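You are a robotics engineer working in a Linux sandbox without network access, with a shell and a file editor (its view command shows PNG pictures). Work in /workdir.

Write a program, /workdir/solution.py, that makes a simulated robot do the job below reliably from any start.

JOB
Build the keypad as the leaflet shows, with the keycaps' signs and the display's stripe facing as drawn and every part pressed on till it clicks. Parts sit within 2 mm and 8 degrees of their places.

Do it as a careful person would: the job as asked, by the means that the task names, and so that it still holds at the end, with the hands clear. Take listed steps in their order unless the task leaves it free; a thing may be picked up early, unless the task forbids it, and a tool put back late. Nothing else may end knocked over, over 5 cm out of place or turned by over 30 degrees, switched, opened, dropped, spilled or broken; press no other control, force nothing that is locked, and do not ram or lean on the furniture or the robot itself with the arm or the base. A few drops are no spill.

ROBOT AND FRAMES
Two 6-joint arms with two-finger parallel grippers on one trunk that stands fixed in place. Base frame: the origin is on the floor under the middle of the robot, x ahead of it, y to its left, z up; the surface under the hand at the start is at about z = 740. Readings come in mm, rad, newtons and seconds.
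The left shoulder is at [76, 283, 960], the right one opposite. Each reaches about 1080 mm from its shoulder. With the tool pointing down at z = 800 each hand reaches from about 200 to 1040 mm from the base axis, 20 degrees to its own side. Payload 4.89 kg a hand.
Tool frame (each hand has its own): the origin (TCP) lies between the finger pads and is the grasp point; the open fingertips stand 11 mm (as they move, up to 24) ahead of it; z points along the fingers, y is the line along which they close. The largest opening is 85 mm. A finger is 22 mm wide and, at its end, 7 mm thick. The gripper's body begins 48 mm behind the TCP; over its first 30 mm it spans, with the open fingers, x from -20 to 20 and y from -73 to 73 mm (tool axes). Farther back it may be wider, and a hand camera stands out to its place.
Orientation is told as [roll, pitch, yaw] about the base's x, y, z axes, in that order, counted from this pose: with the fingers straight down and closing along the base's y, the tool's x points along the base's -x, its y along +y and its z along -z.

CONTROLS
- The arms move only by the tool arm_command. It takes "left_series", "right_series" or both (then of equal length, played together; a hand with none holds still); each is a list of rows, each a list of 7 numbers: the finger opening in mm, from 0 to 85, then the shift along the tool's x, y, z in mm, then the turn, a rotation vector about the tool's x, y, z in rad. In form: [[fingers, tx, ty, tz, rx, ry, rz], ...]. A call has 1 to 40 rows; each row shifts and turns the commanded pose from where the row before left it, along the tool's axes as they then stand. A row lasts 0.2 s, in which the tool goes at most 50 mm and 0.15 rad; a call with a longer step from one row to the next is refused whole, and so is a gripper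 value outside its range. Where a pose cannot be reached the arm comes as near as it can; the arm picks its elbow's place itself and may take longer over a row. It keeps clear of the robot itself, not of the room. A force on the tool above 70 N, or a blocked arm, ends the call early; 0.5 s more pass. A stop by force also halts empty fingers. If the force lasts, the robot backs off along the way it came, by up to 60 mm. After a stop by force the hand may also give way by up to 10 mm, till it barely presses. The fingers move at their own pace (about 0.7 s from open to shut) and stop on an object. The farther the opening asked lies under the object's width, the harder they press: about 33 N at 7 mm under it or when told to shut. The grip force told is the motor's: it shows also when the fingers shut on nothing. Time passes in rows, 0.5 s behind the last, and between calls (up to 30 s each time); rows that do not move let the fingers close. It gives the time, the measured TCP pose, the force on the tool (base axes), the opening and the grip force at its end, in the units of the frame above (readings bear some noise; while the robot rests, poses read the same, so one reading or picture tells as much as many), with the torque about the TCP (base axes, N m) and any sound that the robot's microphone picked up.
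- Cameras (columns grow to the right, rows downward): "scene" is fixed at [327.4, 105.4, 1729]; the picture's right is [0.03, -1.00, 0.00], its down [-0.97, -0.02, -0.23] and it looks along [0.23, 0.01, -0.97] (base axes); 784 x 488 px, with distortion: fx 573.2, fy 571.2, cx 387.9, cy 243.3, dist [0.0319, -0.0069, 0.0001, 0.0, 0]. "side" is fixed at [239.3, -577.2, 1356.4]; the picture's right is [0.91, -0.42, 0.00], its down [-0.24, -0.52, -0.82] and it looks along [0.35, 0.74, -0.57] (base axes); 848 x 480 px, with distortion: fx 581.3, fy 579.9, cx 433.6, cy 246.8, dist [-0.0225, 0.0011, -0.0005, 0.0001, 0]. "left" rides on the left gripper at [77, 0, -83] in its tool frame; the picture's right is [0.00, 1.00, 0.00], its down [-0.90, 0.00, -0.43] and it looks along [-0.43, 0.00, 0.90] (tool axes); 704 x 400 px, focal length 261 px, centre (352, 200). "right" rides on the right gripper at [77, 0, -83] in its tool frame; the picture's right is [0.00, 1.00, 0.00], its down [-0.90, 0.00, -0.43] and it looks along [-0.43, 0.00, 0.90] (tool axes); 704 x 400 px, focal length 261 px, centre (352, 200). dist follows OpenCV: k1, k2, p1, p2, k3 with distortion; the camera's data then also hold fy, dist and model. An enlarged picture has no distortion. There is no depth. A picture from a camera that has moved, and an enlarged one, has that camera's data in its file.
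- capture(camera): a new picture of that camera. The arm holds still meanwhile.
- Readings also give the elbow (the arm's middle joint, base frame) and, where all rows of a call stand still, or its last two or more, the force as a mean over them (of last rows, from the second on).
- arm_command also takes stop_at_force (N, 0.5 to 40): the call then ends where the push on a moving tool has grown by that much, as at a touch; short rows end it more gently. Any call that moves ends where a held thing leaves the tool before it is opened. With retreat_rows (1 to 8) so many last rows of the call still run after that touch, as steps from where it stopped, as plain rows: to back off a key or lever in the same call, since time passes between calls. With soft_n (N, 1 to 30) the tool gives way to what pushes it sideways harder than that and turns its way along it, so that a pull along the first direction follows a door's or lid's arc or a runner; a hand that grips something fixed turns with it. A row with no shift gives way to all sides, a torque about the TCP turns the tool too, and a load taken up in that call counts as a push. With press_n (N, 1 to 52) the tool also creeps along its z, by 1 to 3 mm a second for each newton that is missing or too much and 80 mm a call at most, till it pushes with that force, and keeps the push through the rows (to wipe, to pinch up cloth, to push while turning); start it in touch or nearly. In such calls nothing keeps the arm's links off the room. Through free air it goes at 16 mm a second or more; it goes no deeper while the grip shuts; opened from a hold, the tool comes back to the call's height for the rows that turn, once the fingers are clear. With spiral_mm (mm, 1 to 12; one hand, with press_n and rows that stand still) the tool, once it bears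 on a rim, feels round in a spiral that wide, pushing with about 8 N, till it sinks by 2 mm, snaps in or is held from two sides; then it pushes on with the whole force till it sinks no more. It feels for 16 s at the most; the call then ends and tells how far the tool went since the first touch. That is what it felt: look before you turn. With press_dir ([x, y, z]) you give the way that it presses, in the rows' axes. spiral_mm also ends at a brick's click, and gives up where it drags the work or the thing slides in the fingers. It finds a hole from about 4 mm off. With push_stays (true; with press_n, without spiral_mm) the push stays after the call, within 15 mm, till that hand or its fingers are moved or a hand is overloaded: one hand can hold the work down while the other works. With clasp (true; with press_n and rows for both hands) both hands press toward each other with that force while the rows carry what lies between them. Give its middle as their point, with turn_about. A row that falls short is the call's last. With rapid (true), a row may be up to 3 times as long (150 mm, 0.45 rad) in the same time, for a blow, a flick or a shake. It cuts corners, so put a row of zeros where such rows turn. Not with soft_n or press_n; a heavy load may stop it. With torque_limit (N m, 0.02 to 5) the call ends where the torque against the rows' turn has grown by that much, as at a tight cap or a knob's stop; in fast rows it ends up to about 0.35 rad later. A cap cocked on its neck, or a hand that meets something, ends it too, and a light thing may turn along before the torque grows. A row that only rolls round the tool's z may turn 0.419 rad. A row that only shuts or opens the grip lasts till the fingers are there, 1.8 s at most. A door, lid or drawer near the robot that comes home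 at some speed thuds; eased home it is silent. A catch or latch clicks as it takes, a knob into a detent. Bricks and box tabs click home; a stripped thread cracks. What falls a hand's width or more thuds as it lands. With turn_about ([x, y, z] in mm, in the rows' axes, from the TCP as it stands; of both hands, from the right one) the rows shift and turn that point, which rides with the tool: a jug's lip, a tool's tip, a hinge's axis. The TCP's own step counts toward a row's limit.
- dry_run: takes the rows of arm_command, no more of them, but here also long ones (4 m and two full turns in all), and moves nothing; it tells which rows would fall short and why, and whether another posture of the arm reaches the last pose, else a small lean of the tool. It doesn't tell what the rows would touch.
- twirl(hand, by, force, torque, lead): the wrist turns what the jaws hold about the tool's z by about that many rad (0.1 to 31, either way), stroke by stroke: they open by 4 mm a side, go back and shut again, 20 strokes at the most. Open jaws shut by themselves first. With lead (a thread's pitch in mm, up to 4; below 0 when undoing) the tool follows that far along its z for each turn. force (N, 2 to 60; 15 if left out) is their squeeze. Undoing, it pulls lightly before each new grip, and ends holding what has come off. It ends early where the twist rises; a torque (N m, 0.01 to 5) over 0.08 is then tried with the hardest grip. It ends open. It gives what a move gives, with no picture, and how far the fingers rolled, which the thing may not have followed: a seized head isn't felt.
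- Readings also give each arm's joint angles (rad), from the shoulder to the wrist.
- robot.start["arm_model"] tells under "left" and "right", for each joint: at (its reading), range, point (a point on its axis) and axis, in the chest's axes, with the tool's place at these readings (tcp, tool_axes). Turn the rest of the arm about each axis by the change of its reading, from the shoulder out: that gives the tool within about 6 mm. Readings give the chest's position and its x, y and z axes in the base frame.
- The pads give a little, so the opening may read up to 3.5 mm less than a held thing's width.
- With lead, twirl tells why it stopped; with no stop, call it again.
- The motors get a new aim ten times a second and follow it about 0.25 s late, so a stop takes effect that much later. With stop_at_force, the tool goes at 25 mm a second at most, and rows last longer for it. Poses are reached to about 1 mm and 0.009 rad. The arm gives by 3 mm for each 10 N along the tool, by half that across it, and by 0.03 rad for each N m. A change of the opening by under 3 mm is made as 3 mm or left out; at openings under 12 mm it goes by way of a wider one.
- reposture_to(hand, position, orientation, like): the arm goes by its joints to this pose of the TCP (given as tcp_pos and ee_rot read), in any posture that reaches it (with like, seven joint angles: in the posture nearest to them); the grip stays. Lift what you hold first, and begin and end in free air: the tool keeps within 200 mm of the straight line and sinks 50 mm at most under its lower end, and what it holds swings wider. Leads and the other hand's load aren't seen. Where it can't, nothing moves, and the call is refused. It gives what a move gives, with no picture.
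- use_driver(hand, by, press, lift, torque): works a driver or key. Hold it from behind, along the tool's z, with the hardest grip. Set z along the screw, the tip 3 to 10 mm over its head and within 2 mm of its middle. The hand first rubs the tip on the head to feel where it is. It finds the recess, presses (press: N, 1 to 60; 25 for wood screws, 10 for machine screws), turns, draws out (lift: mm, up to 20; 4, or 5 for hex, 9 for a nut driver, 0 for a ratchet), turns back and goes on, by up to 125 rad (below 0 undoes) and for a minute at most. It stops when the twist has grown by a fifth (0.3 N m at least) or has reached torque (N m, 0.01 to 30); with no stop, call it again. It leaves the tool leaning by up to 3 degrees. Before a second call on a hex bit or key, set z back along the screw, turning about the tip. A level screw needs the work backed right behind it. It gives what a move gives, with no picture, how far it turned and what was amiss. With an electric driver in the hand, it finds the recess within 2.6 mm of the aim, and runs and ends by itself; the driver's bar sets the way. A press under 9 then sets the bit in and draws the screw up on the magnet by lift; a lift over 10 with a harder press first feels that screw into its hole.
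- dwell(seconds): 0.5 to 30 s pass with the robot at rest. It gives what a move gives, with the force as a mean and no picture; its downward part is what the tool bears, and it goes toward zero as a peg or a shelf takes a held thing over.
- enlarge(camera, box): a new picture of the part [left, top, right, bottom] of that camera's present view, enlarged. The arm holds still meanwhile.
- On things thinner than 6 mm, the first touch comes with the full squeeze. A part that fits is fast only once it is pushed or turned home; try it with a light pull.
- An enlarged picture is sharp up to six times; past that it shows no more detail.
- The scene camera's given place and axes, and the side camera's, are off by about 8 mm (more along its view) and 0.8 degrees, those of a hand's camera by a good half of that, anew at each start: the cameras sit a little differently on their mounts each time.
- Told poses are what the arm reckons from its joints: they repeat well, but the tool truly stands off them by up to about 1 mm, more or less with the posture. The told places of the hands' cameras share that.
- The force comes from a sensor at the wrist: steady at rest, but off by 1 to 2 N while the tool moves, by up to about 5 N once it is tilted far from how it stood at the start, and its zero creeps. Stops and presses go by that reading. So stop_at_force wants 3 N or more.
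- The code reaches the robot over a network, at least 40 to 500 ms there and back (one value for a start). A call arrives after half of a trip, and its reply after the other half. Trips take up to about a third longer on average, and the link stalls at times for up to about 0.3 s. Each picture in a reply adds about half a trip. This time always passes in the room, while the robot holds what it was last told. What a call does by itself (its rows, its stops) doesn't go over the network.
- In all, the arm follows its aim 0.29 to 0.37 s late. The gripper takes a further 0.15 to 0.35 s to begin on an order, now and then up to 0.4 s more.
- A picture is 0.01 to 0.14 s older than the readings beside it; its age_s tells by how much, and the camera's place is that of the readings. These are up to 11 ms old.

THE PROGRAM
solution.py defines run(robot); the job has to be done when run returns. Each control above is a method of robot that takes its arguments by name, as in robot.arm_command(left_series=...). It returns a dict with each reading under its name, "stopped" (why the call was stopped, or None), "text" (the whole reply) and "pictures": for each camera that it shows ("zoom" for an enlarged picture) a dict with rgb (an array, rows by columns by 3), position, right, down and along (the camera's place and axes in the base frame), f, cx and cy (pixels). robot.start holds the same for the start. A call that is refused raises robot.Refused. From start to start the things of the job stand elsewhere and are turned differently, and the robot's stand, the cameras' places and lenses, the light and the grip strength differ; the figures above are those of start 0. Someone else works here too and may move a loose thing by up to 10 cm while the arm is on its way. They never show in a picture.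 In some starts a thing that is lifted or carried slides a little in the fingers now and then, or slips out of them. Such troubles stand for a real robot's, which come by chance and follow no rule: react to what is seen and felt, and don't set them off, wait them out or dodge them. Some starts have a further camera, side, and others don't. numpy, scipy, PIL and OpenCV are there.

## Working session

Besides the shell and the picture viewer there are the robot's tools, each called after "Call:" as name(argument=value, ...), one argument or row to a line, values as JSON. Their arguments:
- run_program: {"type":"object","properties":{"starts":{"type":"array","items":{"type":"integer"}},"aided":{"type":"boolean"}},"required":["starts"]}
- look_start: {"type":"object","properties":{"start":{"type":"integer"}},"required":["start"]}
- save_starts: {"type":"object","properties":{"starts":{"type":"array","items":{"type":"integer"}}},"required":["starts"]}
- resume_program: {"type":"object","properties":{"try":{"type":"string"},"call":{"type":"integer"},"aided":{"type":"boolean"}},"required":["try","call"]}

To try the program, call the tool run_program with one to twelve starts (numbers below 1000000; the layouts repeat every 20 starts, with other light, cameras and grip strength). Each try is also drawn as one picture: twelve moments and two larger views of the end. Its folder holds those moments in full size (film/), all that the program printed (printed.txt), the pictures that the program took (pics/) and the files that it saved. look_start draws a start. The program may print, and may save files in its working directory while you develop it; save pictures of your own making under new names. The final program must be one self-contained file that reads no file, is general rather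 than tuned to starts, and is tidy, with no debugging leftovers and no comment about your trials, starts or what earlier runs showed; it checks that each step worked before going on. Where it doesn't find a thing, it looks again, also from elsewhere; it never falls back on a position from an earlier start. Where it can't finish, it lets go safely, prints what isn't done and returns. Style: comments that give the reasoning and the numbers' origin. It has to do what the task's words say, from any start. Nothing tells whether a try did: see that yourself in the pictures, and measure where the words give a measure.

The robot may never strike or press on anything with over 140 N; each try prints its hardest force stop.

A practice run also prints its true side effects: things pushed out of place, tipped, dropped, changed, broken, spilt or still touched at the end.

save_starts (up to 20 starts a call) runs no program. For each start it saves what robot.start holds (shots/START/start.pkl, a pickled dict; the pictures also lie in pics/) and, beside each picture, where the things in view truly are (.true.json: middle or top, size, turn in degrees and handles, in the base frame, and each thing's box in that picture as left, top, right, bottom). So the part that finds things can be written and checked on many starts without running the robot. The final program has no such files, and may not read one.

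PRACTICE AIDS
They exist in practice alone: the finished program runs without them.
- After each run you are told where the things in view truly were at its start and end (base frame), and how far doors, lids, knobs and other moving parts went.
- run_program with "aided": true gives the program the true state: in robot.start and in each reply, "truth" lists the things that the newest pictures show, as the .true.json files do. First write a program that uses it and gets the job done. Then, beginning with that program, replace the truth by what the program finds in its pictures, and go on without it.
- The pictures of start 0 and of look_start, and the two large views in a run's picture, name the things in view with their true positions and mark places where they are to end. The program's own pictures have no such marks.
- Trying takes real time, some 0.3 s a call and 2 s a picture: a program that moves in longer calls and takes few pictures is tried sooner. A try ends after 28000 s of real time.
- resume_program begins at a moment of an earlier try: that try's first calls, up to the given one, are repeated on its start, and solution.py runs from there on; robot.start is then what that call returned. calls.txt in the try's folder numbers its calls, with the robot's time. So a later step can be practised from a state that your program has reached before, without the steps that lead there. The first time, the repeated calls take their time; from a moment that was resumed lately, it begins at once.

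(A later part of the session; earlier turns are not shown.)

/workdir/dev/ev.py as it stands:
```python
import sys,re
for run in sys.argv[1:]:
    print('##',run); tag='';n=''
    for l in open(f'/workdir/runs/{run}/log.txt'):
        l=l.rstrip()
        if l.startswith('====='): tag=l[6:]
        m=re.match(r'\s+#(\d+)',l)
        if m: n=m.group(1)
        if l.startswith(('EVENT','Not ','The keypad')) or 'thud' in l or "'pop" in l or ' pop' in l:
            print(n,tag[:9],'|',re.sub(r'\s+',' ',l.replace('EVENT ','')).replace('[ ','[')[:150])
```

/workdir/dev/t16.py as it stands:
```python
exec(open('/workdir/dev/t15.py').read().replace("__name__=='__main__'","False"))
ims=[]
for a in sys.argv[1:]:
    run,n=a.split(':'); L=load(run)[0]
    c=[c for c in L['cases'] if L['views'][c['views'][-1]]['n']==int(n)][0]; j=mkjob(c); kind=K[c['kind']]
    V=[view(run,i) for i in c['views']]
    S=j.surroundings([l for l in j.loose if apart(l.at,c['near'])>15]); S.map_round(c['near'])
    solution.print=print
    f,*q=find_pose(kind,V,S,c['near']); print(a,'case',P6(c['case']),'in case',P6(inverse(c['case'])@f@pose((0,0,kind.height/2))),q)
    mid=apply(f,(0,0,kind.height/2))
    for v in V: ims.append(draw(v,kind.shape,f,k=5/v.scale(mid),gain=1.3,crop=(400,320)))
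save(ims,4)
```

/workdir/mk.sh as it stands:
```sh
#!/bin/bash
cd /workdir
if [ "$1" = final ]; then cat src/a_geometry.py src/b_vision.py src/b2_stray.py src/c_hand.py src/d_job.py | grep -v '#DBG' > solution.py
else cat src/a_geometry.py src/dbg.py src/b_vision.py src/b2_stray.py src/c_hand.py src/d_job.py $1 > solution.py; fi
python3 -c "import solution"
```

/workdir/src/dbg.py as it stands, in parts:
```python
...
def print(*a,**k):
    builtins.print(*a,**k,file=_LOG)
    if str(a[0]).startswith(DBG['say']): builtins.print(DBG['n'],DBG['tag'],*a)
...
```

```bash
cd /workdir && sed -n 1,330p src/d_job.py
```

```text
# ---------------------------------------------------------------- the job

@dataclass
class Step:
    kind: Kind
    seat: np.ndarray  # the part's pose in the case's frame, once it is home
    entry: float  # it meets its hole, stem or shaft this far above the seat
    label: str


def plan():
    """The leaflet's steps 2 to 7, in their order. The heights were felt on the case."""
    steps = [Step(SWITCH, pose((*key, -5.0)), 5.0, f"switch {n + 1}") for n, key in enumerate(KEYS)]
    steps.append(Step(DISPLAY, pose((*SLOT, -5.0)), 5.0, "display"))  # stripe toward the back edge
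    caps = ((RED, 0), (YELLOW, 1), (WHITE, 0), (PURPLE, 0), (BLUE, 2), (ORANGE, -1), (GREEN, 0), (BLACK, 0))
    steps += [Step(kind, pose((*key, 6.4), turns * QUARTER), 3.6, kind.name)
              for key, (kind, turns) in zip(KEYS, caps)]
    return steps + [Step(KNOB, pose((*shaft, 2.8)), 10.7, side + " knob")
                    for shaft, side in zip(SHAFTS, ("left", "right"))]


class Trouble(Exception):
    """A step can't be finished."""


TRAVEL_Z = TABLE_Z + 50  # fingertips; a held part then clears the finished keypad (38) by 5 mm
LEVEL = (3, 3, 0, 0, 0, 0.05)  # doubt in the case's pose once its height has been felt


def body(kind, frame):
    return apply(frame, np.vstack(kind.shape.solids))


def turns(kind, step=0.1):
    """The yaws at which a part looks different."""
    return np.arange(0, kind.period or step, step)


class Job:
    def __init__(self, robot):
        self.hands = Hand(robot, "left"), Hand(robot, "right")
        self.active = None
        self.case = None
        self.case_lost = False
        self.loose = []
        self.leaflet = np.zeros((0, 2))
        self.done = []
        self.vain = 0  # grasps in a row that have missed a stray part

    # ------------------------------------------------------------ getting about

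    def rise(self, hand):
        if hand.at[2] < TRAVEL_Z - 2:
            hand.move(shifted(hand.aim, z=TRAVEL_Z - hand.at[2]))

    def park(self, hand):
        self.rise(hand)
        hand.move(pose((430, 400 * hand.sign, TABLE_Z + 260)))

    def use(self, hand):
        """One hand works at a time; the other waits high up on its own side."""
        if self.active is not hand:
            self.park(self.hands[hand is self.hands[0]])
            self.active = hand
        self.rise(hand)
        return hand

    def hand_for(self, at):
        """The hand of that side, but no change of hands for a part near the middle."""
        if self.active and at[1] * self.active.sign > -60:
            return self.active
        return self.hands[int(at[1] < 0)]

    # ------------------------------------------------------------ looking round

    def survey(self):
        """From 316 mm up, two pictures a hand cover the table as far as the arms reach."""
        if self.active:
            self.park(self.active)
        self.active, views = None, []
        for x in (680, 420):
            for hand in self.hands:
                hand.move(pose((x, 230 * hand.sign, TABLE_Z + 316)), opening=85)
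                views.append(hand.enlarge([132, 0, 572, 250]))  # the part above the fingers
        return views

    def note(self, view):
        """Bring the list of loose parts up to date with a view."""
        seen = [s for s in sightings(view) if self.case_clearance(s.at) > 0]

        def stale(old):
            ring = level(circle(70, 0, 12)[:, :2] + old.at, TABLE_Z + 7)
            return view.shows(view.project(ring)).all() or any(apart(old.at, s.at) < 20 for s in seen)

        self.loose = [old for old in self.loose if not stale(old)] + seen

    def case_clearance(self, at):
        local = apply(inverse(self.case), (*at[:2], 0))[:2]
        beyond = abs(local) - np.array(CASE_SIZE) / 2
        return np.linalg.norm(np.maximum(beyond, 0)) + min(beyond.max(), 0)

    def measure_case(self, view, guess, doubt):
        """The case's pose if enough of its edges fit near the guess, else None."""
        covered = view.hidden.copy()
        for step in self.done:
            view.hide(body(step.kind, guess @ step.seat))
        frame, share = fit([view], CASE, guess, doubt, 2.5)
        pieces = len(outline(view, CASE, frame)[0])
        view.hidden = covered
        print("case", P6(guess), P6(frame), round(share, 2), pieces)  #DBG
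        return frame if share > 0.7 and pieces > 25 else None

    def search_case(self, view, near, radius):
        """Look for the case within radius of a point."""
        # A built-up case is nearly the same after half a turn, but a push never turns it that far.
        yaws = np.arange(0, 360, 3) if self.case is None else math.degrees(yaw_of(self.case)) + np.arange(-75, 76, 3)
        middle = np.r_[near[:2], view.hand.plate_z]
        guess = search(Overhead(view, middle, radius + 110), CASE, [pose(middle, a) for a in np.radians(yaws)], radius)
        if view.hand.calibrated:
            return self.measure_case(view, guess, LEVEL)
        guess = search(view, CASE, [nudged(guess, (0, 0, z, 0, 0, a)) for z in range(-12, 13, 4)
                                    for a in np.linspace(-0.04, 0.04, 5)], 12)
        return self.measure_case(view, guess, (5, 5, 10, 0.03, 0.03, 0.1))

    def find_case(self, views):
        """Try the large patches of the survey's views for the case. The rest is the leaflet."""
        large = []
        for view in views:
            for rim in patches(view)[0]:
                flat = view.on_level(rim, TABLE_Z)[:, :2]
                middle, sides, _ = cv2.minAreaRect(flat.astype("f4"))
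                if max(sides) > 90 and min(sides) > 20 and abs(middle[1]) < 450 and middle[0] > 280:  # not the floor
                    large.append((view, flat, middle, sides))
        large.sort(key=lambda patch: abs(patch[3][0] * patch[3][1] - 20000))  # the case's area, sides included
        for view, _, middle, _ in large:
            frame = self.search_case(view, middle, 70)
            if frame is not None:
                self.case = pose(np.r_[frame[:2, 3], view.hand.plate_z], yaw_of(frame))
                others = [flat[::5] for _, flat, middle, _ in large if self.case_clearance(middle) > 20 and middle[0] > 650]
                self.leaflet = np.vstack([self.leaflet] + others)
                print("leaflet", self.leaflet.min(0) if len(self.leaflet) else None)  #DBG
                return True
        return False

    def sight_case(self, hand, view):
        """The case's pose in a view taken over it, also if someone has pushed it meanwhile."""
        frame = self.measure_case(view, self.case, LEVEL) if hand.calibrated else None
        if frame is None:
            frame = self.search_case(view, self.case[:2, 3], 110)
        return frame

    def refind_case(self, hand):
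        """Look for the case from higher up, where 100 mm to any side is still in the picture."""
        self.rise(hand)
        for height in (170, 290):
            at = self.case[:3, 3]
            hand.move(pose((min(at[0] + 30, self.leaflet_foot(at[1]) - 40), at[1], at[2] + height)))
            frame = self.search_case(hand.look(at, 1.3), at, height - 30)
            if frame is not None:
                self.case, self.case_lost = pose(np.r_[frame[:2, 3], hand.plate_z], yaw_of(frame)), False
                return
        raise Trouble("the case is no longer to be found")

    # ------------------------------------------------------------ calibrating a hand's camera

    def fit_mount(self, hand):
        """Find the camera's place on the hand from four views of the case, all but its height."""
        sights = []
        for yaw, offset, zoom in ((0, (25, 0, 130), 1.7), (-1.1, (20, 25, 75), 1.5),
                                  (0, (0, -30, 50), 1.5), (1.1, (20, 0, 75), 1.5)):
            top = self.case[:3, 3]
            hand.move(pose(top, yaw) @ pose(offset), opening=85)
            view = hand.look(top, zoom)
            frame = self.sight_case(hand, view)
            if frame is None:
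                self.refind_case(hand)
                return False
            self.case = pose(np.r_[frame[:2, 3], top[2]], yaw_of(frame))
            if apart(top, frame[:2, 3]) > 25:  # more than the camera's error: it has been pushed
                return False
            sights.append(Edges(view, CASE, frame, 2.0))
        told = hand.mount

        def errors(values):
            hand.mount = nudged(told, values[:6])
            return [edges.misses(nudged(self.case, (*values[6:8], 0, 0, 0, values[8]))) for edges in sights]

        values = np.zeros(9)
        for loss in ("linear", "cauchy"):
            values = least_squares(lambda v: np.concatenate(errors(v)), values, x_scale="jac", loss=loss, f_scale=0.3).x
        print("cal", values, np.array([np.median(abs(e)) for e in errors(values)]))  #DBG
        if max(np.median(abs(misses)) for misses in errors(values)) > 0.7:  # pixels; 0.2 is usual
            hand.mount = told
            return False
        self.case = nudged(self.case, (*values[6:8], 0, 0, 0, values[8]))
        return True

    def feel_plate(self, hand):
        """Touch the bare strip between the keys and the slot, which fixes the camera's height."""
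        spot = apply(self.case, (0, 10.5, 0))
        above = pose(spot + (0, 0, 30), wrap(yaw_of(self.case), math.pi))
        hand.move(above, opening=0)
        touched = not hand.move(shifted(above, z=-42), step=1.5, stop_at_force=4)
        felt = hand.at[2]
        hand.move(above)
        frame = self.measure_case(hand.look(self.case[:3, 3], 1.4), self.case, LEVEL)
        if not touched or frame is None or apart(frame[:2, 3], self.case[:2, 3]) > 2:
            self.refind_case(hand)  # the case has been pushed, so the touch may have been elsewhere
            return False
        hand.mount = shifted(hand.mount, z=felt - hand.plate_z)
        hand.plate_z = self.case[2, 3] = felt
        print("plate", P6(self.case), "mount", P6(hand.mount))  #DBG
        return True

    def calibrate(self, hand):
        self.use(hand)
        self.case[2, 3] = hand.plate_z
        hand.calibrated = any(self.fit_mount(hand) for _ in range(4))
        if not (hand.calibrated and any(self.feel_plate(hand) for _ in range(3))):
            raise Trouble(f"the {hand.side} hand's camera couldn't be calibrated on the case")

    # ------------------------------------------------------------ taking a part

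    def leaflet_foot(self, y):
        beside = self.leaflet[abs(self.leaflet[:, 1] - y) < 60]
        return beside[:, 0].min() if len(beside) else math.inf

    def camera_clearance(self, at, yaw):
        """Room between the leaflet and the camera, which stands out 100 mm from the fingers,
        90 mm up, where the leaning leaflet is 35 mm behind its foot."""
        camera = np.asarray(at[:2]) - 100 * np.array([math.cos(yaw), math.sin(yaw)])
        return self.leaflet_foot(camera[1]) + 35 - camera[0]

    def awkwardness(self, hand, at, yaw):
        twist = hand.twist(at, yaw)
        return 0.3 * twist + 100 * (twist > 2.9) + 2 * max(0, 15 - self.camera_clearance(at, yaw))

    def finger_clearance(self, sighting, grasp):
        """Room between the open fingers and the case or the other loose parts."""
        half = sighting.kind.opening / 2
        rim = apply(grasp, [(x, side * (half + out), 0) for x in (-11, 0, 11) for out in (0, 13) for side in (-1, 1)])
        gaps = [apart(point, other.at) - other.kind.radius for point in rim for other in self.loose
                if apart(other.at, sighting.at) > 8]
        return min(gaps + [self.case_clearance(point) for point in rim])

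    def placings(self, hand, step, held):
        """The cheapest of the hand's poses that put the held part on its seat, with its cost."""
        period = step.kind.period or QUARTER
        options = []
        for turn in np.arange(0, 2 * math.pi - 0.01, period):
            seat = step.seat @ pose(yaw=turn)
            target = self.case @ seat @ inverse(held)
            across = abs(math.sin(yaw_of(target) - yaw_of(self.case)))  # rows are the wider apart
            options.append((self.awkwardness(hand, target[:3, 3], yaw_of(target)) + 2 * across * (step.kind.grip_turn == QUARTER), seat))
        return min(options, key=lambda option: option[0])

    def choose_grasp(self, hand, step, sighting, frame):
        def cost(grasp):
            held = inverse(grasp) @ frame
            return (self.awkwardness(hand, grasp[:3, 3], yaw_of(grasp)) + self.placings(hand, step, held)[0]
                    + 0.5 * max(0, 5 - self.finger_clearance(sighting, grasp)))

        kind = step.kind
        return min((frame @ pose((0, 0, kind.tip_z), turn) for turn in np.arange(0, 2 * math.pi - 0.01, kind.grip_turn)),
                   key=cost)

    def take(self, hand, step, sighting):
        """Measure the part close up and grip it. Gives its pose in the hand, or None."""
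        kind = step.kind
        foot = np.r_[sighting.at, hand.plate_z - CASE_HEIGHT]
        hand.move(pose((*sighting.at, TABLE_Z + 68)), opening=kind.opening)
        wide = hand.look(foot, 2.2)
        self.note(wide)
        here = [s for s in self.loose if s.kind is kind and apart(s.at, foot) < 25]
        print("wide", [(s.kind.name, s.at) for s in sightings(wide)])  #DBG
        if not here:
            return None
        sighting = min(here, key=lambda s: apart(s.at, foot))
        foot[:2] = sighting.at
        frame = search(wide, kind.shape, [pose(foot, a) for a in turns(kind)], 6)
        spin = 0.1 if kind.period else 0
        frame, share = fit([wide], kind.shape, frame, (3, 3, 0, 0, 0, spin))
        print("first", P6(frame), round(share, 2))  #DBG
        if share < 0.6:
            return None
        grasp = self.choose_grasp(hand, step, sighting, frame)
        print("clear", round(self.finger_clearance(sighting, grasp), 1))  #DBG
        if self.finger_clearance(sighting, grasp) < 0:
            return None
        hand.move(shifted(grasp, z=TRAVEL_Z - grasp[2, 3]))
        hand.move(shifted(grasp, z=foot[2] + 32 - grasp[2, 3]))
        close = hand.look(foot + (0, 0, 7), 3.5 if kind is DISPLAY else 5)
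        better, share = fit([close], kind.shape, frame, (2, 2, 0, 0, 0, spin), 1.6)
        print("second", P6(better), round(share, 2))  #DBG
        if share < 0.6:
            return None
        if not hand.settle(better @ inverse(frame) @ grasp, step=5, stop_at_force=8):
            return None
        hand.grip(0)
        held = inverse(hand.pose) @ better
        held[1, 3] = 0  # the fingers have centred it
        if abs(hand.gap - kind.width) > 1.2:
            hand.grip(kind.opening)
            return None
        self.loose.remove(sighting)
        return held

    def look_down(self, hand, at, yaw=0.0):
        """A view that reaches 130 mm and more to all sides of a point."""
        self.rise(hand)
        hand.move(pose((min(at[0], self.leaflet_foot(at[1])), at[1], TABLE_Z + 210), yaw), opening=85)
        return hand.enlarge([132, 0, 572, 250])

    def fetch(self, step):
        """Take a part for this step with the nearer hand. Gives its pose in that hand."""
        tried = self.case[:2, 3]
        for _ in range(3):
            if not any(s.kind is step.kind for s in self.loose):
                print("EVENT survey")  #DBG
                for view in self.survey():
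                    self.note(view)
            sighting = min((s for s in self.loose if s.kind is step.kind), default=None,
                           key=lambda s: (self.hand_for(s.at) is not self.active, apart(s.at, self.case[:2, 3])))
            if sighting is None:
                break
            hand = self.use(self.hand_for(sighting.at))
            held = self.take(hand, step, sighting)
            if held is not None:
```

```bash
cd /workdir && sed -n 330,610p src/d_job.py; cat src/dbg.py src/x_inject.py
```

```text
            if held is not None:
                return held
            print("EVENT take failed")  #DBG
            again, tried = apart(tried, sighting.at) < 10, sighting.at
            if again:
                break
            self.note(self.look_down(hand, sighting.at))  # someone may have moved it
        raise Astray(tried, hemmed_in=True)

    def free_spot(self, hand, lean):
        """The nearest pose at table height, leaning sideways so much, with room for part and hand."""
        length = 200 if lean > 0.75 else 0  # a hand that leans far lies low over so much of the table

        def cost(option):
            x, y, side = option
            lane = [(x, y + side * along) for along in range(0, length + 1, 25)]
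            gaps = [self.case_clearance(at) - 15 - 100 * self.case_lost for at in lane]
            gaps += [apart(at, other.at) - other.kind.radius for at in lane for other in self.loose]
            gaps += [self.leaflet_foot(at[1]) - x - 15 for at in lane] + [600 - abs(y + 1.7 * side * length)]
            return apart((x, y), hand.at) + 20 * max(0, 45 - min(gaps))

        x, y, side = min(((x, y * hand.sign, side) for x in range(400, 641, 20) for y in range(0, 361, 20)
                          for side in (-1, 1)), key=cost)  # the arm reaches every lean there
        return pose((x, y, hand.plate_z - CASE_HEIGHT), side * QUARTER, lean)

    def put_down(self, hand, kind, held):
        """Set the held part on a free spot, as upright as the hand can. It is then astray."""
        lean = righting(held)[0]
        spot = self.free_spot(hand, lean)
        lowest = np.vstack([body(kind, held), rectangle(22, 22, 0)])  # the part or a fingertip
        hang_now, hang_then = (-(lowest @ frame[2, :3]).min() for frame in (hand.pose, spot))
        print("EVENT put down", P6(spot), round(hang_now, 1), round(hang_then, 1))  #DBG
        height = TRAVEL_Z + max(0, hang_now - 7)
        hand.move(shifted(hand.aim, z=max(0, height - hand.at[2])), step=15)
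        hand.move(pose((*spot[:2, 3], height), yaw_of(spot) - hand.yaw) @ pose(-hand.aim[:3, 3]) @ hand.aim, step=25)
        hand.move(shifted(spot, z=hang_then + 25))
        if hand.move(shifted(spot, z=hang_then + 5), step=4, stop_at_force=6):
            hand.touch(10)
        print("set at", P6(hand.pose @ held), hand.at[2] - spot[2, 3] - hang_then)  #DBG
        hand.grip(hand.gap + 12)
        self.rise(hand)
        raise Astray(apply(spot @ held, (0, 0, kind.height / 2)))

    # ------------------------------------------------------------ getting a dropped part back

    def surroundings(self, loose):
        """The case as built so far, and these loose parts."""
        top = rectangle(*CASE_SIZE, 0)
        things = [(("wall",), np.vstack([top - (0, 0, 0.1), top - (0, 0, CASE_HEIGHT)])), (("plate",), top)]
        things += [(("hole",), hole + (0, 0, 0.01)) for hole in CASE.marks[1:]]
        things += [(("steel",), np.vstack([circle(width, 0, 8), circle(width, height, 8)]) + (*shaft, 0))
                   for shaft in SHAFTS for width, height in ((13, 2), (6.5, 13))]
        for step in self.done:
            shape = step.kind.shape
            for paint, corners in zip(shape.paints, shape.solids + shape.marks):
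                things.append(((paint,), np.maximum(apply(step.seat, corners), (-math.inf, -math.inf, 0))))
        things = [(paints, apply(self.case, corners)) for paints, corners in things]
        table = self.case[2, 3] - CASE_HEIGHT
        for other in loose:
            drum = np.vstack([circle(2 * other.kind.radius + 4, z, 8) for z in (0, other.kind.height)])
            things.append((("wood", *other.kind.shape.paints), drum + (*other.at, table)))
        return Surroundings(things, table)

    def lying_at(self, x, y):
        """Where the middle of a part that lies there is likely to be."""
        return x, y, self.case[2, 3] + (11 if self.case_clearance((x, y)) < 0 else 8 - CASE_HEIGHT)

    def hunt(self, kind, near):
        """Yield the places where a part may lie, from ever wider looks."""
        known = [other for other in self.loose if apart(other.at, near) > 13]
        for wide in (False, True, True):
            hand = self.use(self.hand_for(near))
            if wide or self.case_lost or self.case_clearance(near) < 60:
                self.refind_case(hand)
            views = self.survey() if wide else [self.look_down(hand, near, yaw) for yaw in (1.2, -1.2)]
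            grid = np.array([[self.lying_at(x, y) for x in range(240, 900, 4)] for y in range(-540, 541, 4)])
            found = [(strength - apart(at, near) / 500, at)
                     for strength, at in suspects(kind, views, self.surroundings(known), grid)
                     if at[0] < self.leaflet_foot(at[1]) and (wide or apart(at, near) < 220)]
            found.sort(key=lambda each: -each[0])
            print("suspects", [(round(float(a), 2), b) for a, b in found[:6]])  #DBG
            for view in views:
                self.note(view)
            yield from (at for _, at in found[:6 if wide else 3])
            yield np.array(self.lying_at(*near))

    def examine(self, kind, near):
        """Look at a place from three sides and from above. Gives the part's pose, if it is there, and
        its surroundings."""
        hand, views = self.use(self.hand_for(near)), []
        stand = (min(near[0], self.leaflet_foot(near[1]) - 50), near[1], TABLE_Z + 62)
        for yaw, ahead in ((-2, 0), (0, 0), (2, 0), (hand.sign * -QUARTER, 55)):
            hand.move(pose(stand, yaw) @ pose((ahead, 0, 0)), opening=85)
            views.append(hand.look(near, 1.8))
            if self.case_clearance(near) < 30:
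                case = self.measure_case(views[-1], self.case, LEVEL)
                self.case = self.case if case is None else case
        dbg_state(self, hand, kind, near, 4)  #DBG
        around = self.surroundings([other for other in self.loose if apart(other.at, near) > 15])
        around.map_round(near)
        frame, colour, share = find_pose(kind, views, around, near)
        print("EVENT examined", near, P6(frame @ pose((0, 0, kind.height / 2))), round(share, 2), round(colour, 2))  #DBG
        return (frame if colour > 0.08 and colour + share > 0.6 else None), around

    def snatch(self, hand, kind, frame, around):
        """Grip a part however it lies. Gives its pose in the hand."""
        dice = np.random.default_rng(self.vain)  # so that a grasp that has failed isn't tried for ever
        cost, grasp, opening, width = min(free_grasps(kind, frame, around), key=lambda option: (
            option[0] + self.awkwardness(hand, option[1][:3, 3], yaw_of(option[1])) + 2 * self.vain * dice.random()))
        print("EVENT snatch", P6(grasp), round(cost, 1), DBG["grasp"][round(cost, 4)])  #DBG
        back = grasp @ pose((0, 0, 25))
        above = shifted(back, z=max(0, TRAVEL_Z + 12 - back[2, 3]))
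        hand.move(above, opening=opening)
        if hand.move(back, step=5, stop_at_force=8):
            hand.settle(grasp, step=3, stop_at_force=8)
        if np.linalg.norm(hand.at - grasp[:3, 3]) < 2.5:
            hand.grip(0)
            if abs(hand.gap - width) < 3:
                self.vain = 0
                return inverse(hand.pose) @ frame
            hand.grip(opening)
        print("EVENT snatch failed", hand.gap, hand.at - grasp[:3, 3])  #DBG
        hand.move(above)
        self.vain += 1
        raise Astray(frame[:3, 3], hemmed_in=True)

    def recover(self, step, astray):
        """Find a part that is astray. True if it has fallen into its own place, False if it stands on
        the table to be taken as usual. Else it is taken up and set down better, and is astray again."""
        kind = step.kind
        looks = (self.examine(kind, spot) for spot in self.hunt(kind, astray.near))
        frame, around = next((look for look in looks if look[0] is not None), (None, None))
        if frame is None:
            raise Trouble("it is nowhere to be seen")
        middle = apply(frame, (0, 0, kind.height / 2))
        self.loose = [other for other in self.loose if apart(other.at, middle) > 13]
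        off = inverse(self.case @ step.seat) @ frame
        if np.linalg.norm(off[:3, 3]) < 3 and off[2, 2] > 0.98 and abs(wrap(yaw_of(off), kind.period or 0.1)) < 0.15:
            return True
        if frame[2, 2] > 0.98 and frame[2, 3] < around.table + 3 and self.case_clearance(middle) > 30 and not astray.hemmed_in:
            self.loose.append(Sighting(kind, middle[:2]))
            return False
        return self.put_down(self.active, kind, self.snatch(self.active, kind, frame, around))

    # ------------------------------------------------------------ mounting a part

    def in_hand(self, hand, kind, held):
        """The part's pose in the hand, or None if it has slid or turned in the fingers.

        One camera can hardly tell a shift along its view, so the height stays as gripped.
        """
        view = hand.look(hand.at, 3.5 if kind is DISPLAY else 5)
        frame, share = fit([view], kind.shape, hand.pose @ held, (1.5, 1.5, 0, 0, 0, 0))
        print("held", P6(held), P6(inverse(hand.pose) @ frame), round(share, 2))  #DBG
        steady = share > 0.6 and apart(frame[:2, 3], (hand.pose @ held)[:2, 3]) < 1.5
        if not steady: print("EVENT slid", P6(held), P6(inverse(hand.pose) @ frame), round(share, 2))  #DBG
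        return inverse(hand.pose) @ frame if steady and abs(hand.gap - kind.width) < 1.5 else None

    def over_seat(self, seat, held, height):
        """The upright pose of the hand that has the held part this high over its seat."""
        frame = self.case @ seat @ inverse(held)
        upright = pose(frame[:3, 3], yaw_of(frame))
        return shifted(upright, *(apply(self.case, seat[:3, 3] + (0, 0, height)) - apply(upright, held[:3, 3])))

    def bring(self, hand, step, held):
        """Carry the part to just over its place, and measure it and the case there.

        Gives the seat and the part's pose in the hand, or None if the part has to be put down.
        """
        for _ in range(3):
            seat = self.placings(hand, step, held)[1]
            above = self.over_seat(seat, held, step.entry + 6)
            self.rise(hand)
            hand.move(shifted(above, z=TRAVEL_Z - above[2, 3]), step=25)
            arrived = hand.move(above, step=5, stop_at_force=6)
            held = self.in_hand(hand, step.kind, held)
            if held is None:
                return None
            view = hand.look(self.case[:3, 3], 1.4)
            view.hide(body(step.kind, hand.pose @ held))
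            case = self.measure_case(view, self.case, LEVEL)
            if case is not None and arrived:
                self.case = case
                return seat, held
            print("EVENT case moved", arrived)  #DBG
            self.rise(hand)
            view = hand.look(self.case[:3, 3], 1)
            view.hide(body(step.kind, hand.pose @ held))
            case = self.search_case(view, self.case[:2, 3], 110)
            if case is None:
                self.case_lost = True
                return None
            self.case = case
        return None

    def insert(self, hand, step, seat, held):
        """Set the part in and press it. True if it is in its place, if perhaps not yet home."""
        home = self.over_seat(seat, held, 0)[2, 3]
        wanted = hand.clicks + 1
        hand.settle(self.over_seat(seat, held, step.entry + 2), stop_at_force=6)
        hand.touch(step.entry + 5)
        print("touch", P6(inverse(self.case @ seat) @ hand.pose @ held))  #DBG
        if hand.at[2] > home + 2.6:  # a part that has gone in waits 1 to 2 mm over its seat
            print("on rim", P6(inverse(self.case @ seat) @ hand.pose @ held))  #DBG
            hand.feel_round()
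        if hand.at[2] > home + 2.6:
            print("EVENT still on rim")  #DBG
            return False
        hand.press(wanted, home - 2)
        print("pressed", P6(inverse(self.case @ seat) @ hand.pose @ held), hand.clicks - wanted)  #DBG
        return hand.clicks >= wanted or hand.at[2] < home + 0.5

    def press_on_top(self, hand, step):
        """Press a part that is in its place with the shut fingertips."""
        top = self.case @ step.seat @ pose((0, 0, step.kind.height))
        clicks = hand.clicks + 1
        hand.move(pose((*top[:2, 3], TRAVEL_Z), hand.yaw), opening=0)
        hand.move(pose(top[:3, 3] + (0, 0, 8), hand.yaw))
        hand.touch(11)
        print("EVENT top press", round(hand.at[2] - top[2, 3], 1))  #DBG
        hand.press(clicks, top[2, 3] - 2)
        print("EVENT top pressed", round(hand.at[2] - top[2, 3], 1), hand.clicks - clicks)  #DBG
        home = hand.clicks >= clicks or abs(hand.at[2] - top[2, 3]) < 0.7
        self.rise(hand)
        return home

    def place(self, step):
        """Fetch a part and leave it in its place. True if it has clicked there."""
        held = self.fetch(step)
        hand = self.active
        clicks = hand.clicks
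        placing = self.bring(hand, step, held)
        if not (placing and self.insert(hand, step, *placing)):
            self.put_down(hand, step.kind, held)
        hand.grip(hand.gap + 3.6)  # the least that the gripper does; it fits between the caps
        self.rise(hand)
        return hand.clicks > clicks

    def mount(self, step):
        astray = None
        for _ in range(25):
            try:
                lies_in = astray is not None and self.recover(step, astray)
                if (not lies_in and self.place(step)) or self.press_on_top(self.active, step):
                    self.done.append(step)
                    return
                astray = Astray(apply(self.case, step.seat[:3, 3]))
            except Astray as news:
                astray = news
        raise Trouble("it couldn't be brought home")

    def build(self, steps):
        views = self.survey()
        if not self.find_case(views):
            raise Trouble("the case wasn't found")
        for hand in self.hands:
            self.calibrate(hand)
        for view in views:
            self.note(view)
        print(sorted((s.kind.name, s.at.round().tolist()) for s in self.loose))  #DBG
        for step in steps:
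            print("=====", step.label); DBG["tag"] = step.label  #DBG
            self.mount(step)


def run(robot):
    job, steps = Job(robot), plan()
    try:
        job.build(steps)
    except Trouble as trouble:
        print("Not finished:", trouble)
    finally:
        dbg_save(job)  #DBG
    for hand in job.hands:
        job.park(hand)

import pickle,builtins
_LOG=open('log.txt','w',buffering=1) if __name__!='solution' else None
def print(*a,**k):
    builtins.print(*a,**k,file=_LOG)
    if str(a[0]).startswith(DBG['say']): builtins.print(DBG['n'],DBG['tag'],*a)
np.set_printoptions(suppress=True,linewidth=200,precision=2)
DBG=dict(views=[],n=0,tag='',cases=[],truth=None,grasp={},say=('Not ','The keypad'))
def P6(T): return '(%.1f %.1f %.1f | %.1f %.1f %.1f)'%(*T[:3,3],*np.degrees(Rotation.from_matrix(T[:3,:3]).as_euler('xyz')))
def dbg_call(h,rows,options,r):
    DBG['n']+=1; DBG['truth']=r.get('truth')
    snd='HEARD '+str(r['heard']) if r.get('heard') else ''
    print('   #%d'%DBG['n'],h.side[0],len(rows),P6(h.pose),'gap',h.gap,'F',h.force,options or '',(r['stopped'] or '')[:95],snd)
def dbg_view(h,pic):
    DBG['n']+=1; print('   #%d view %d'%(DBG['n'],len(DBG['views'])))
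    DBG['views'].append(dict(n=DBG['n'],pic={k:v for k,v in pic.items() if k!='rgb'},side=h.side,pose=h.pose.copy(),gap=h.gap,mount=h.mount.copy(),tag=DBG['tag']))
def dbg_save(job=None):
    pickle.dump(dict(views=DBG['views'],cases=DBG['cases'],mounts={h.side:h.mount for h in job.hands} if job else None),open('log.pkl','wb'))
def dbg_state(job,hand,kind,near,nviews,**more):
    DBG['cases'].append(dict(case=job.case.copy(),done=len(job.done),loose=[(s.kind.name,s.at.copy()) for s in job.loose],leaflet=job.leaflet,kind=kind.name,near=np.array(near),plate_z=hand.plate_z,views=list(range(len(DBG['views'])-nviews,len(DBG['views']))),truth=DBG['truth'],**more))

_bring, _run, _RNG, _SEEN = Job.bring, run, [None], set()
def bring(job, hand, step, held):
    rng = _RNG[0]
    if step.label not in _SEEN and rng.random() < (0.3 if step.kind is SWITCH else 0.8):
        _SEEN.add(step.label)
        job.rise(hand)
        goal = job.case @ job.placings(hand, step, held)[1] @ inverse(held)
        way = goal[:2, 3] - hand.at[:2]
        d = way / np.linalg.norm(way)
        spot = goal[:2, 3] - d * min(rng.uniform(0, 90), np.linalg.norm(way))
        yaw = yaw_of(goal) + rng.uniform(-.4, .4)
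        hand.move(pose((*(spot - 45 * d), TRAVEL_Z), yaw), step=25)
        hand.holding = False
        hand.move(pose((*(spot + 5 * d), TRAVEL_Z), yaw), step=rng.uniform(5, 14), opening=hand.gap + 8)
        print("EVENT lost inject")
        raise Astray(hand.at)
    _SEEN.add(step.label)
    return _bring(job, hand, step, held)
Job.bring = bring
def run(robot):
    _RNG[0] = np.random.default_rng(int(robot.start["pictures"]["scene"]["rgb"].sum()) % 100000)
    _run(robot)
    print("The keypad: end")
```

```bash
cd /workdir && ls runs | tail -12 && ls runs/024_start8 && python3 dev/ev.py 024_start8 | sed -n 1,200p | cut -c1-170 | grep -n -A40 "green" | head -70
```

```text
020_start2
021_start1
022_start1
022_start2
023_start3
023_start4
023_start5
023_start7
024_start10
024_start27
024_start8
024_start9
calls.txt
film
film.png
log.pkl
log.txt
pics
printed.txt
solution.py
75:1065 green key |  #1065 r 17 (572.6 -184.3 789.8 | 0.4 0.1 97.8) gap 0.0 F [-0.2 0.4 -0.1] stopped in row 11 (right hand): the held thing left the tool; the commanded 
76:1065 green key | lost [572.64 -184.27 789.8 ]
77:1077 green key | examined [532. -216. 748.2] (530.2 -215.5 745.6 | 177.4 -3.3 170.6) 0.88 0.85
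78:1077 green key | snatch (529.0 -215.4 746.3 | 2.6 -14.3 -10.2) 6.9 [-14.32 65. 4.28 -1. 1. 0.35 2.43 0.55 10. ]
79:1080 green key | snatch failed 27.5 [-3.06 -0.43 12.6 ]
80:1093 green key | examined [532. -216. 748.2] (530.3 -215.7 745.3 | 177.4 0.5 -99.4) 0.86 0.85
81:1093 green key | snatch (528.2 -215.3 747.5 | 0.5 -25.8 -9.6) 7.5 [-25.78 59.57 4. -1. 3. 0.21 2.39 -0.9 10. ]
82:1096 green key | snatch failed 27.5 [-4.99 1.21 10.66]
83:1109 green key | examined [532. -216. 748.2] (530.3 -215.8 745.3 | 179.1 -1.0 170.5) 0.88 0.86
84:1109 green key | snatch (528.1 -215.4 747.6 | 1.0 -25.8 -9.9) 7.7 [-25.78 61.2 4. -1. 3. 0.2 2.25 -0.69 10. ]
85:1112 green key | snatch failed 28.5 [-5.01 0.65 10.2 ]
86:1125 green key | examined [532. -216. 748.2] (530.1 -215.9 745.5 | -179.1 -2.4 170.5) 0.83 0.85
87:1125 green key | snatch (530.2 -216.6 749.9 | 2.9 -35.0 78.9) 8.0 [-35. 52.06 4. 2. 4. 0.15 2.56 -0.21 10. ]
88:1129 green key | put down (540.0 -220.0 740.2 | 0.0 51.9 90.0) 9.3 9.7
89:1147 green key | examined [520. -212. 748.2] (519.6 -212.9 745.6 | 177.9 -0.3 166.2) 0.95 0.88
90:1147 green key | snatch (519.1 -215.0 747.8 | 0.4 -25.8 76.0) 7.5 [-25.78 64.27 4. -1. 3. 0.19 2.71 -0.3 10. ]
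91:1150 green key | snatch failed 28.8 [-1.08 -4.74 9.5 ]
92:1163 green key | examined [520. -212. 748.2] (519.6 -212.8 745.4 | -176.5 0.4 -13.6) 0.86 0.89
93:1163 green key | snatch (519.8 -211.8 745.1 | -0.4 -14.3 -103.6) 6.4 [-14.32 65. 4.27 -1. 0. 0.47 2.05 0.97 10. ]
94:1166 green key | snatch failed 28.5 [0.87 3.42 13.16]
95:1179 green key | examined [520. -212. 748.2] (519.5 -212.8 745.6 | -179.7 -0.6 76.1) 0.95 0.9
96:1179 green key | snatch (519.4 -212.9 749.2 | 0.7 -35.0 -14.4) 7.7 [-35. 52.7 4. 2. 3. 0.22 2.51 0.52 10. ]
97:1185 green key | put down (520.0 -200.0 740.2 | 0.0 52.9 -90.0) 8.3 9.7
98:1203 green key | examined [520. -196. 748.2] (519.6 -196.5 749.1 | -93.6 -0.0 -1.2) 0.89 0.67
99:1203 green key | snatch (519.6 -192.5 746.1 | 0.0 0.0 -91.2) 1.6 [0. 65. 1.5 -4. -3. 0.61 3.71 -0.23 10. ]
100:1207 green key | put down (540.0 -160.0 740.2 | 0.0 65.0 90.0) 5.6 11.2
101:1226 green key | examined [540. -152. 748.2] (540.3 -152.2 745.6 | -0.4 0.5 -90.0) 0.96 0.92
102-1282 left knob | lost inject
103-1296 left knob | examined [748. -220. 748.2] (745.5 -220.4 748.7 | 1.5 0.9 -15.2) 0.85 0.75
104-1331 right kno | lost inject
105-1345 right kno | examined [616. -156. 748.2] (614.4 -153.8 748.5 | 0.1 0.6 -77.2) 0.9 0.78
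106-1345 right kno | snatch (614.9 -153.5 743.5 | 0.6 0.0 29.7) 0.0 [0. -0.32 0. 0.5 -5. 0.7 3.07 -1.94 10. ]
107-1350 right kno | put down (580.0 -180.0 740.2 | 0.0 0.5 -90.0) 2.6 2.5
108-1369 right kno | examined [580. -180. 748.2] (580.0 -179.0 748.7 | 1.1 -0.6 -12.7) 0.85 0.78
109-1394 right kno | The keypad: end
```

```bash
cd /workdir && grep -n -E "#(107[6-9]|108[0-3]|109[3-7]|112[5-9]|113[0-5]) " runs/024_start8/log.txt | cut -c1-260; cat runs/024_start8/calls.txt | sed -n 1076,1082p | cut -c1-300
```

```text
1501:   #1076 r 4 (532.3 -161.6 801.2 | -0.1 -0.1 90.1) gap 85.2 F [-0.7  0.   0.4]   
1502:   #1077 view 298
1507:   #1078 r 15 (523.2 -215.4 801.8 | 2.9 -14.5 -10.2) gap 27.5 F [ 0.   1.3 -0.3]   
1508:   #1079 r 7 (522.7 -215.5 769.6 | 2.9 -14.5 -10.1) gap 27.5 F [-0.8  0.9  0.2] {'stop_at_force': 8}  
1509:   #1080 r 9 (525.9 -215.8 758.9 | 2.8 -14.4 -10.1) gap 27.5 F [-0.5  1.2  0.4] {'stop_at_force': 8} stopped in row 6 (right hand): the force on the tool changed by as much as was asked; the comma 
1511:   #1081 r 1 (522.9 -215.3 802.0 | 2.4 -14.3 -10.5) gap 28.0 F [-0.5  1.  -0.7]   
1512:   #1082 r 12 (530.6 -215.7 949.9 | 0.1 0.3 68.6) gap 85.2 F [-0.8  0.2 -0.4]   
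1513:   #1083 view 299
1524:   #1093 view 304
1529:   #1094 r 16 (517.2 -213.7 801.8 | 0.4 -25.7 -9.6) gap 27.5 F [-0.2  1.6 -0.4]   
1530:   #1095 r 7 (517.1 -213.9 769.4 | 0.3 -25.6 -9.5) gap 27.5 F [-0.5  1.7 -0.1] {'stop_at_force': 8}  
1531:   #1096 r 9 (523.2 -214.1 758.2 | 0.2 -25.7 -9.5) gap 27.5 F [-0.7  1.5  0.7] {'stop_at_force': 8} stopped in row 7 (right hand): the force on the tool changed by as much as was asked; the comma 
1533:   #1097 r 1 (516.4 -214.5 801.3 | 0.3 -25.7 -9.5) gap 27.5 F [-0.4  1.6 -0.4]   
1568:   #1125 view 316
1573:   #1126 r 6 (528.9 -230.4 801.5 | 2.3 -35.2 79.0) gap 28.5 F [ 0.4  0.2 -0.4]   
1574:   #1127 r 7 (529.4 -231.0 769.5 | 2.3 -35.1 79.0) gap 28.5 F [ 0.2 -0.1  0.4] {'stop_at_force': 8}  
1575:   #1128 r 9 (529.9 -216.2 749.6 | 2.8 -35.2 78.7) gap 28.5 F [ 0.  -0.1  0.3] {'stop_at_force': 8}  
1576:   #1129 r 1 (529.7 -216.3 749.6 | 2.8 -35.2 79.2) gap 20.8 F [-0.1 -0.2  0.5]   
1578:   #1130 r 3 (529.5 -216.4 791.9 | 2.9 -35.2 79.2) gap 20.8 F [ 0.6 -0.5 -0.2]   
1579:   #1131 r 2 (539.7 -219.8 791.7 | 2.8 -35.3 90.2) gap 20.8 F [ 0.  -0.5  0.2]   
1580:   #1132 r 11 (540.0 -220.0 773.5 | 0.0 51.8 90.1) gap 20.0 F [-1.9  1.8 -1.5]   
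1581:   #1133 r 5 (540.6 -220.2 757.5 | 0.0 51.7 90.0) gap 20.0 F [-1.4  2.1 -0.8] {'stop_at_force': 6} stopped in row 5 (right hand): the force on the tool changed by as much as was asked; the comma 
1583:   #1134 r 1 (539.8 -219.6 757.4 | 0.0 51.7 90.0) gap 32.5 F [-1.8  2.3 -1.3]   
1584:   #1135 r 1 (539.5 -219.7 790.2 | 0.0 51.7 90.0) gap 32.5 F [-2.2  2.  -2.2]   
1076 1811.4 s arm_command
1077 1811.5 s enlarge
1078 1820.0 s arm_command
1079 1822.0 s arm_command
1080 1823.9 s arm_command
1081 1824.8 s arm_command
1082 1827.9 s arm_command
```

```bash
cd /workdir && ls runs/024_start8/pics | grep -E "^(107[0-9]|114[0-9])_.*png"; python3 - <<'E'
import cv2,glob,numpy as np
fs=sorted(glob.glob('runs/024_start8/pics/107[0-9]_*.png'))[-4:]
print(fs)
ims=[cv2.imread(f) for f in fs]
ims=[cv2.resize(i,(704,400)) for i in ims]
cv2.imwrite('view/g.png',np.vstack([np.hstack(ims[:2]),np.hstack(ims[2:4])]))
E
```

```text
1070_zoom.png
1141_zoom.png
1147_zoom.png
1149_zoom.png
['runs/024_start8/pics/1070_zoom.png']Traceback (most recent call last):
  File "<stdin>", line 6, in <module>
    return _nx.concatenate(arrs, 1, dtype=dtype, casting=casting)
           ~~~~~~~~~~~~~~~^^^^^^^^^^^^^^^^^^^^^^^^^^^^^^^^^^^^^^^
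ValueError: need at least one array to concatenate
```

View /workdir/view/g.png

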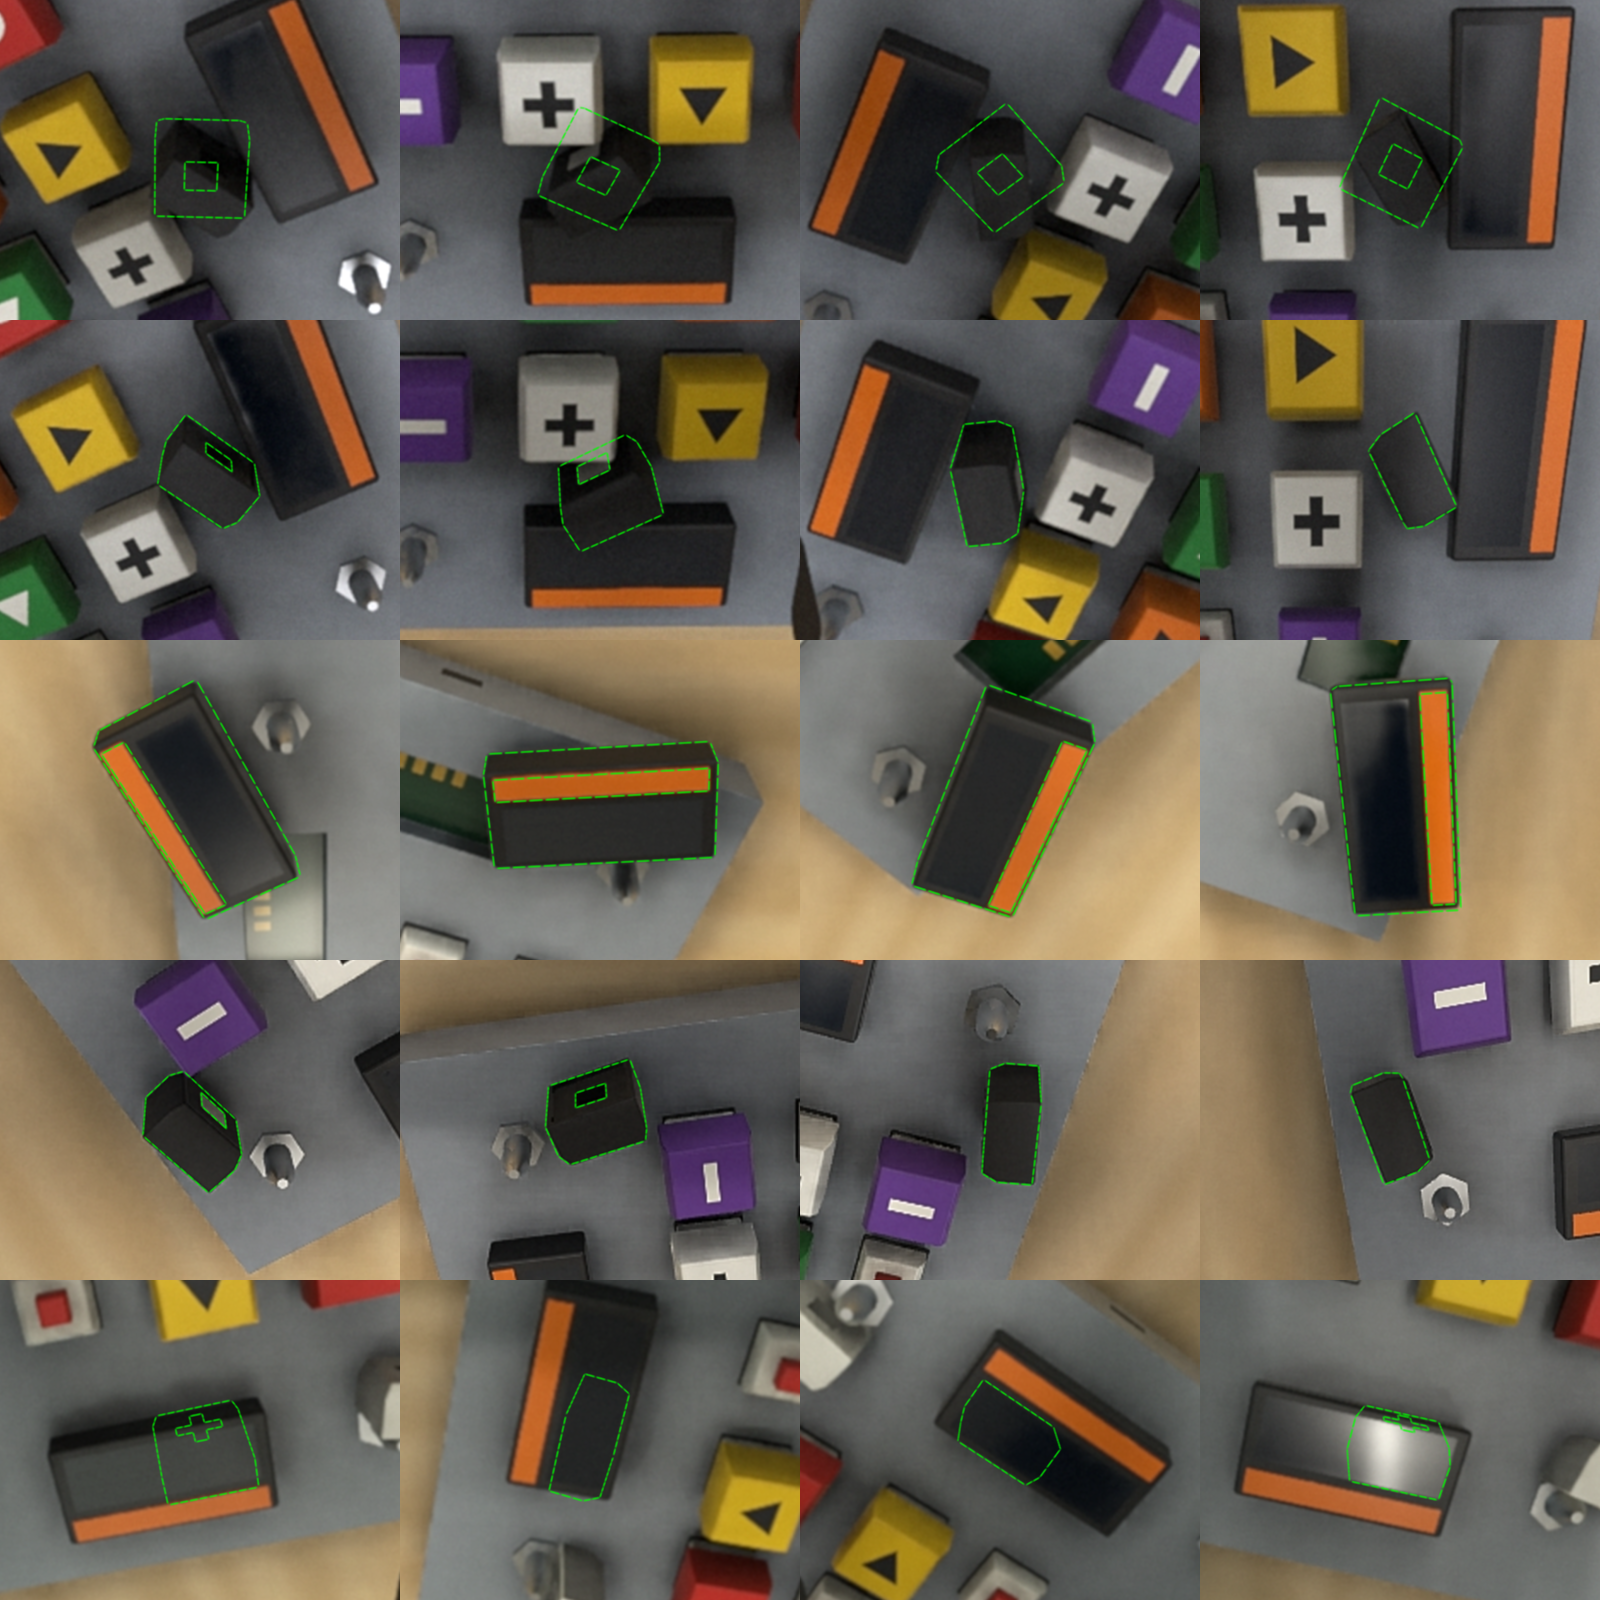

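```bash
cd /workdir && ./mk.sh && python3 dev/t16.py 024_start8:1077 024_start8:1147 2>&1 | tail
```

```text
   pose (530.2 -215.6 745.5 | 178.8 -3.0 170.5) 0.85 0.88
   pose (530.2 -215.5 745.6 | 177.4 -3.3 170.6) 0.85 0.88
024_start8:1077 case (698.4 -94.8 759.8 | 0.0 0.0 165.1) in case (131.4 160.0 -14.2 | 177.4 -3.3 5.5) [np.float64(0.8528670224110355), np.float64(0.8828828828828829)]
   pose (519.6 -212.9 745.5 | -179.1 0.6 -14.0) 0.88 0.94
   pose (519.6 -212.9 745.6 | 177.9 -0.3 166.2) 0.88 0.95
024_start8:1147 case (698.4 -94.8 759.8 | 0.0 0.0 165.1) in case (142.3 160.2 -14.2 | 177.9 -0.3 1.1) [np.float64(0.8798416102320837), np.float64(0.9459459459459459)]
```

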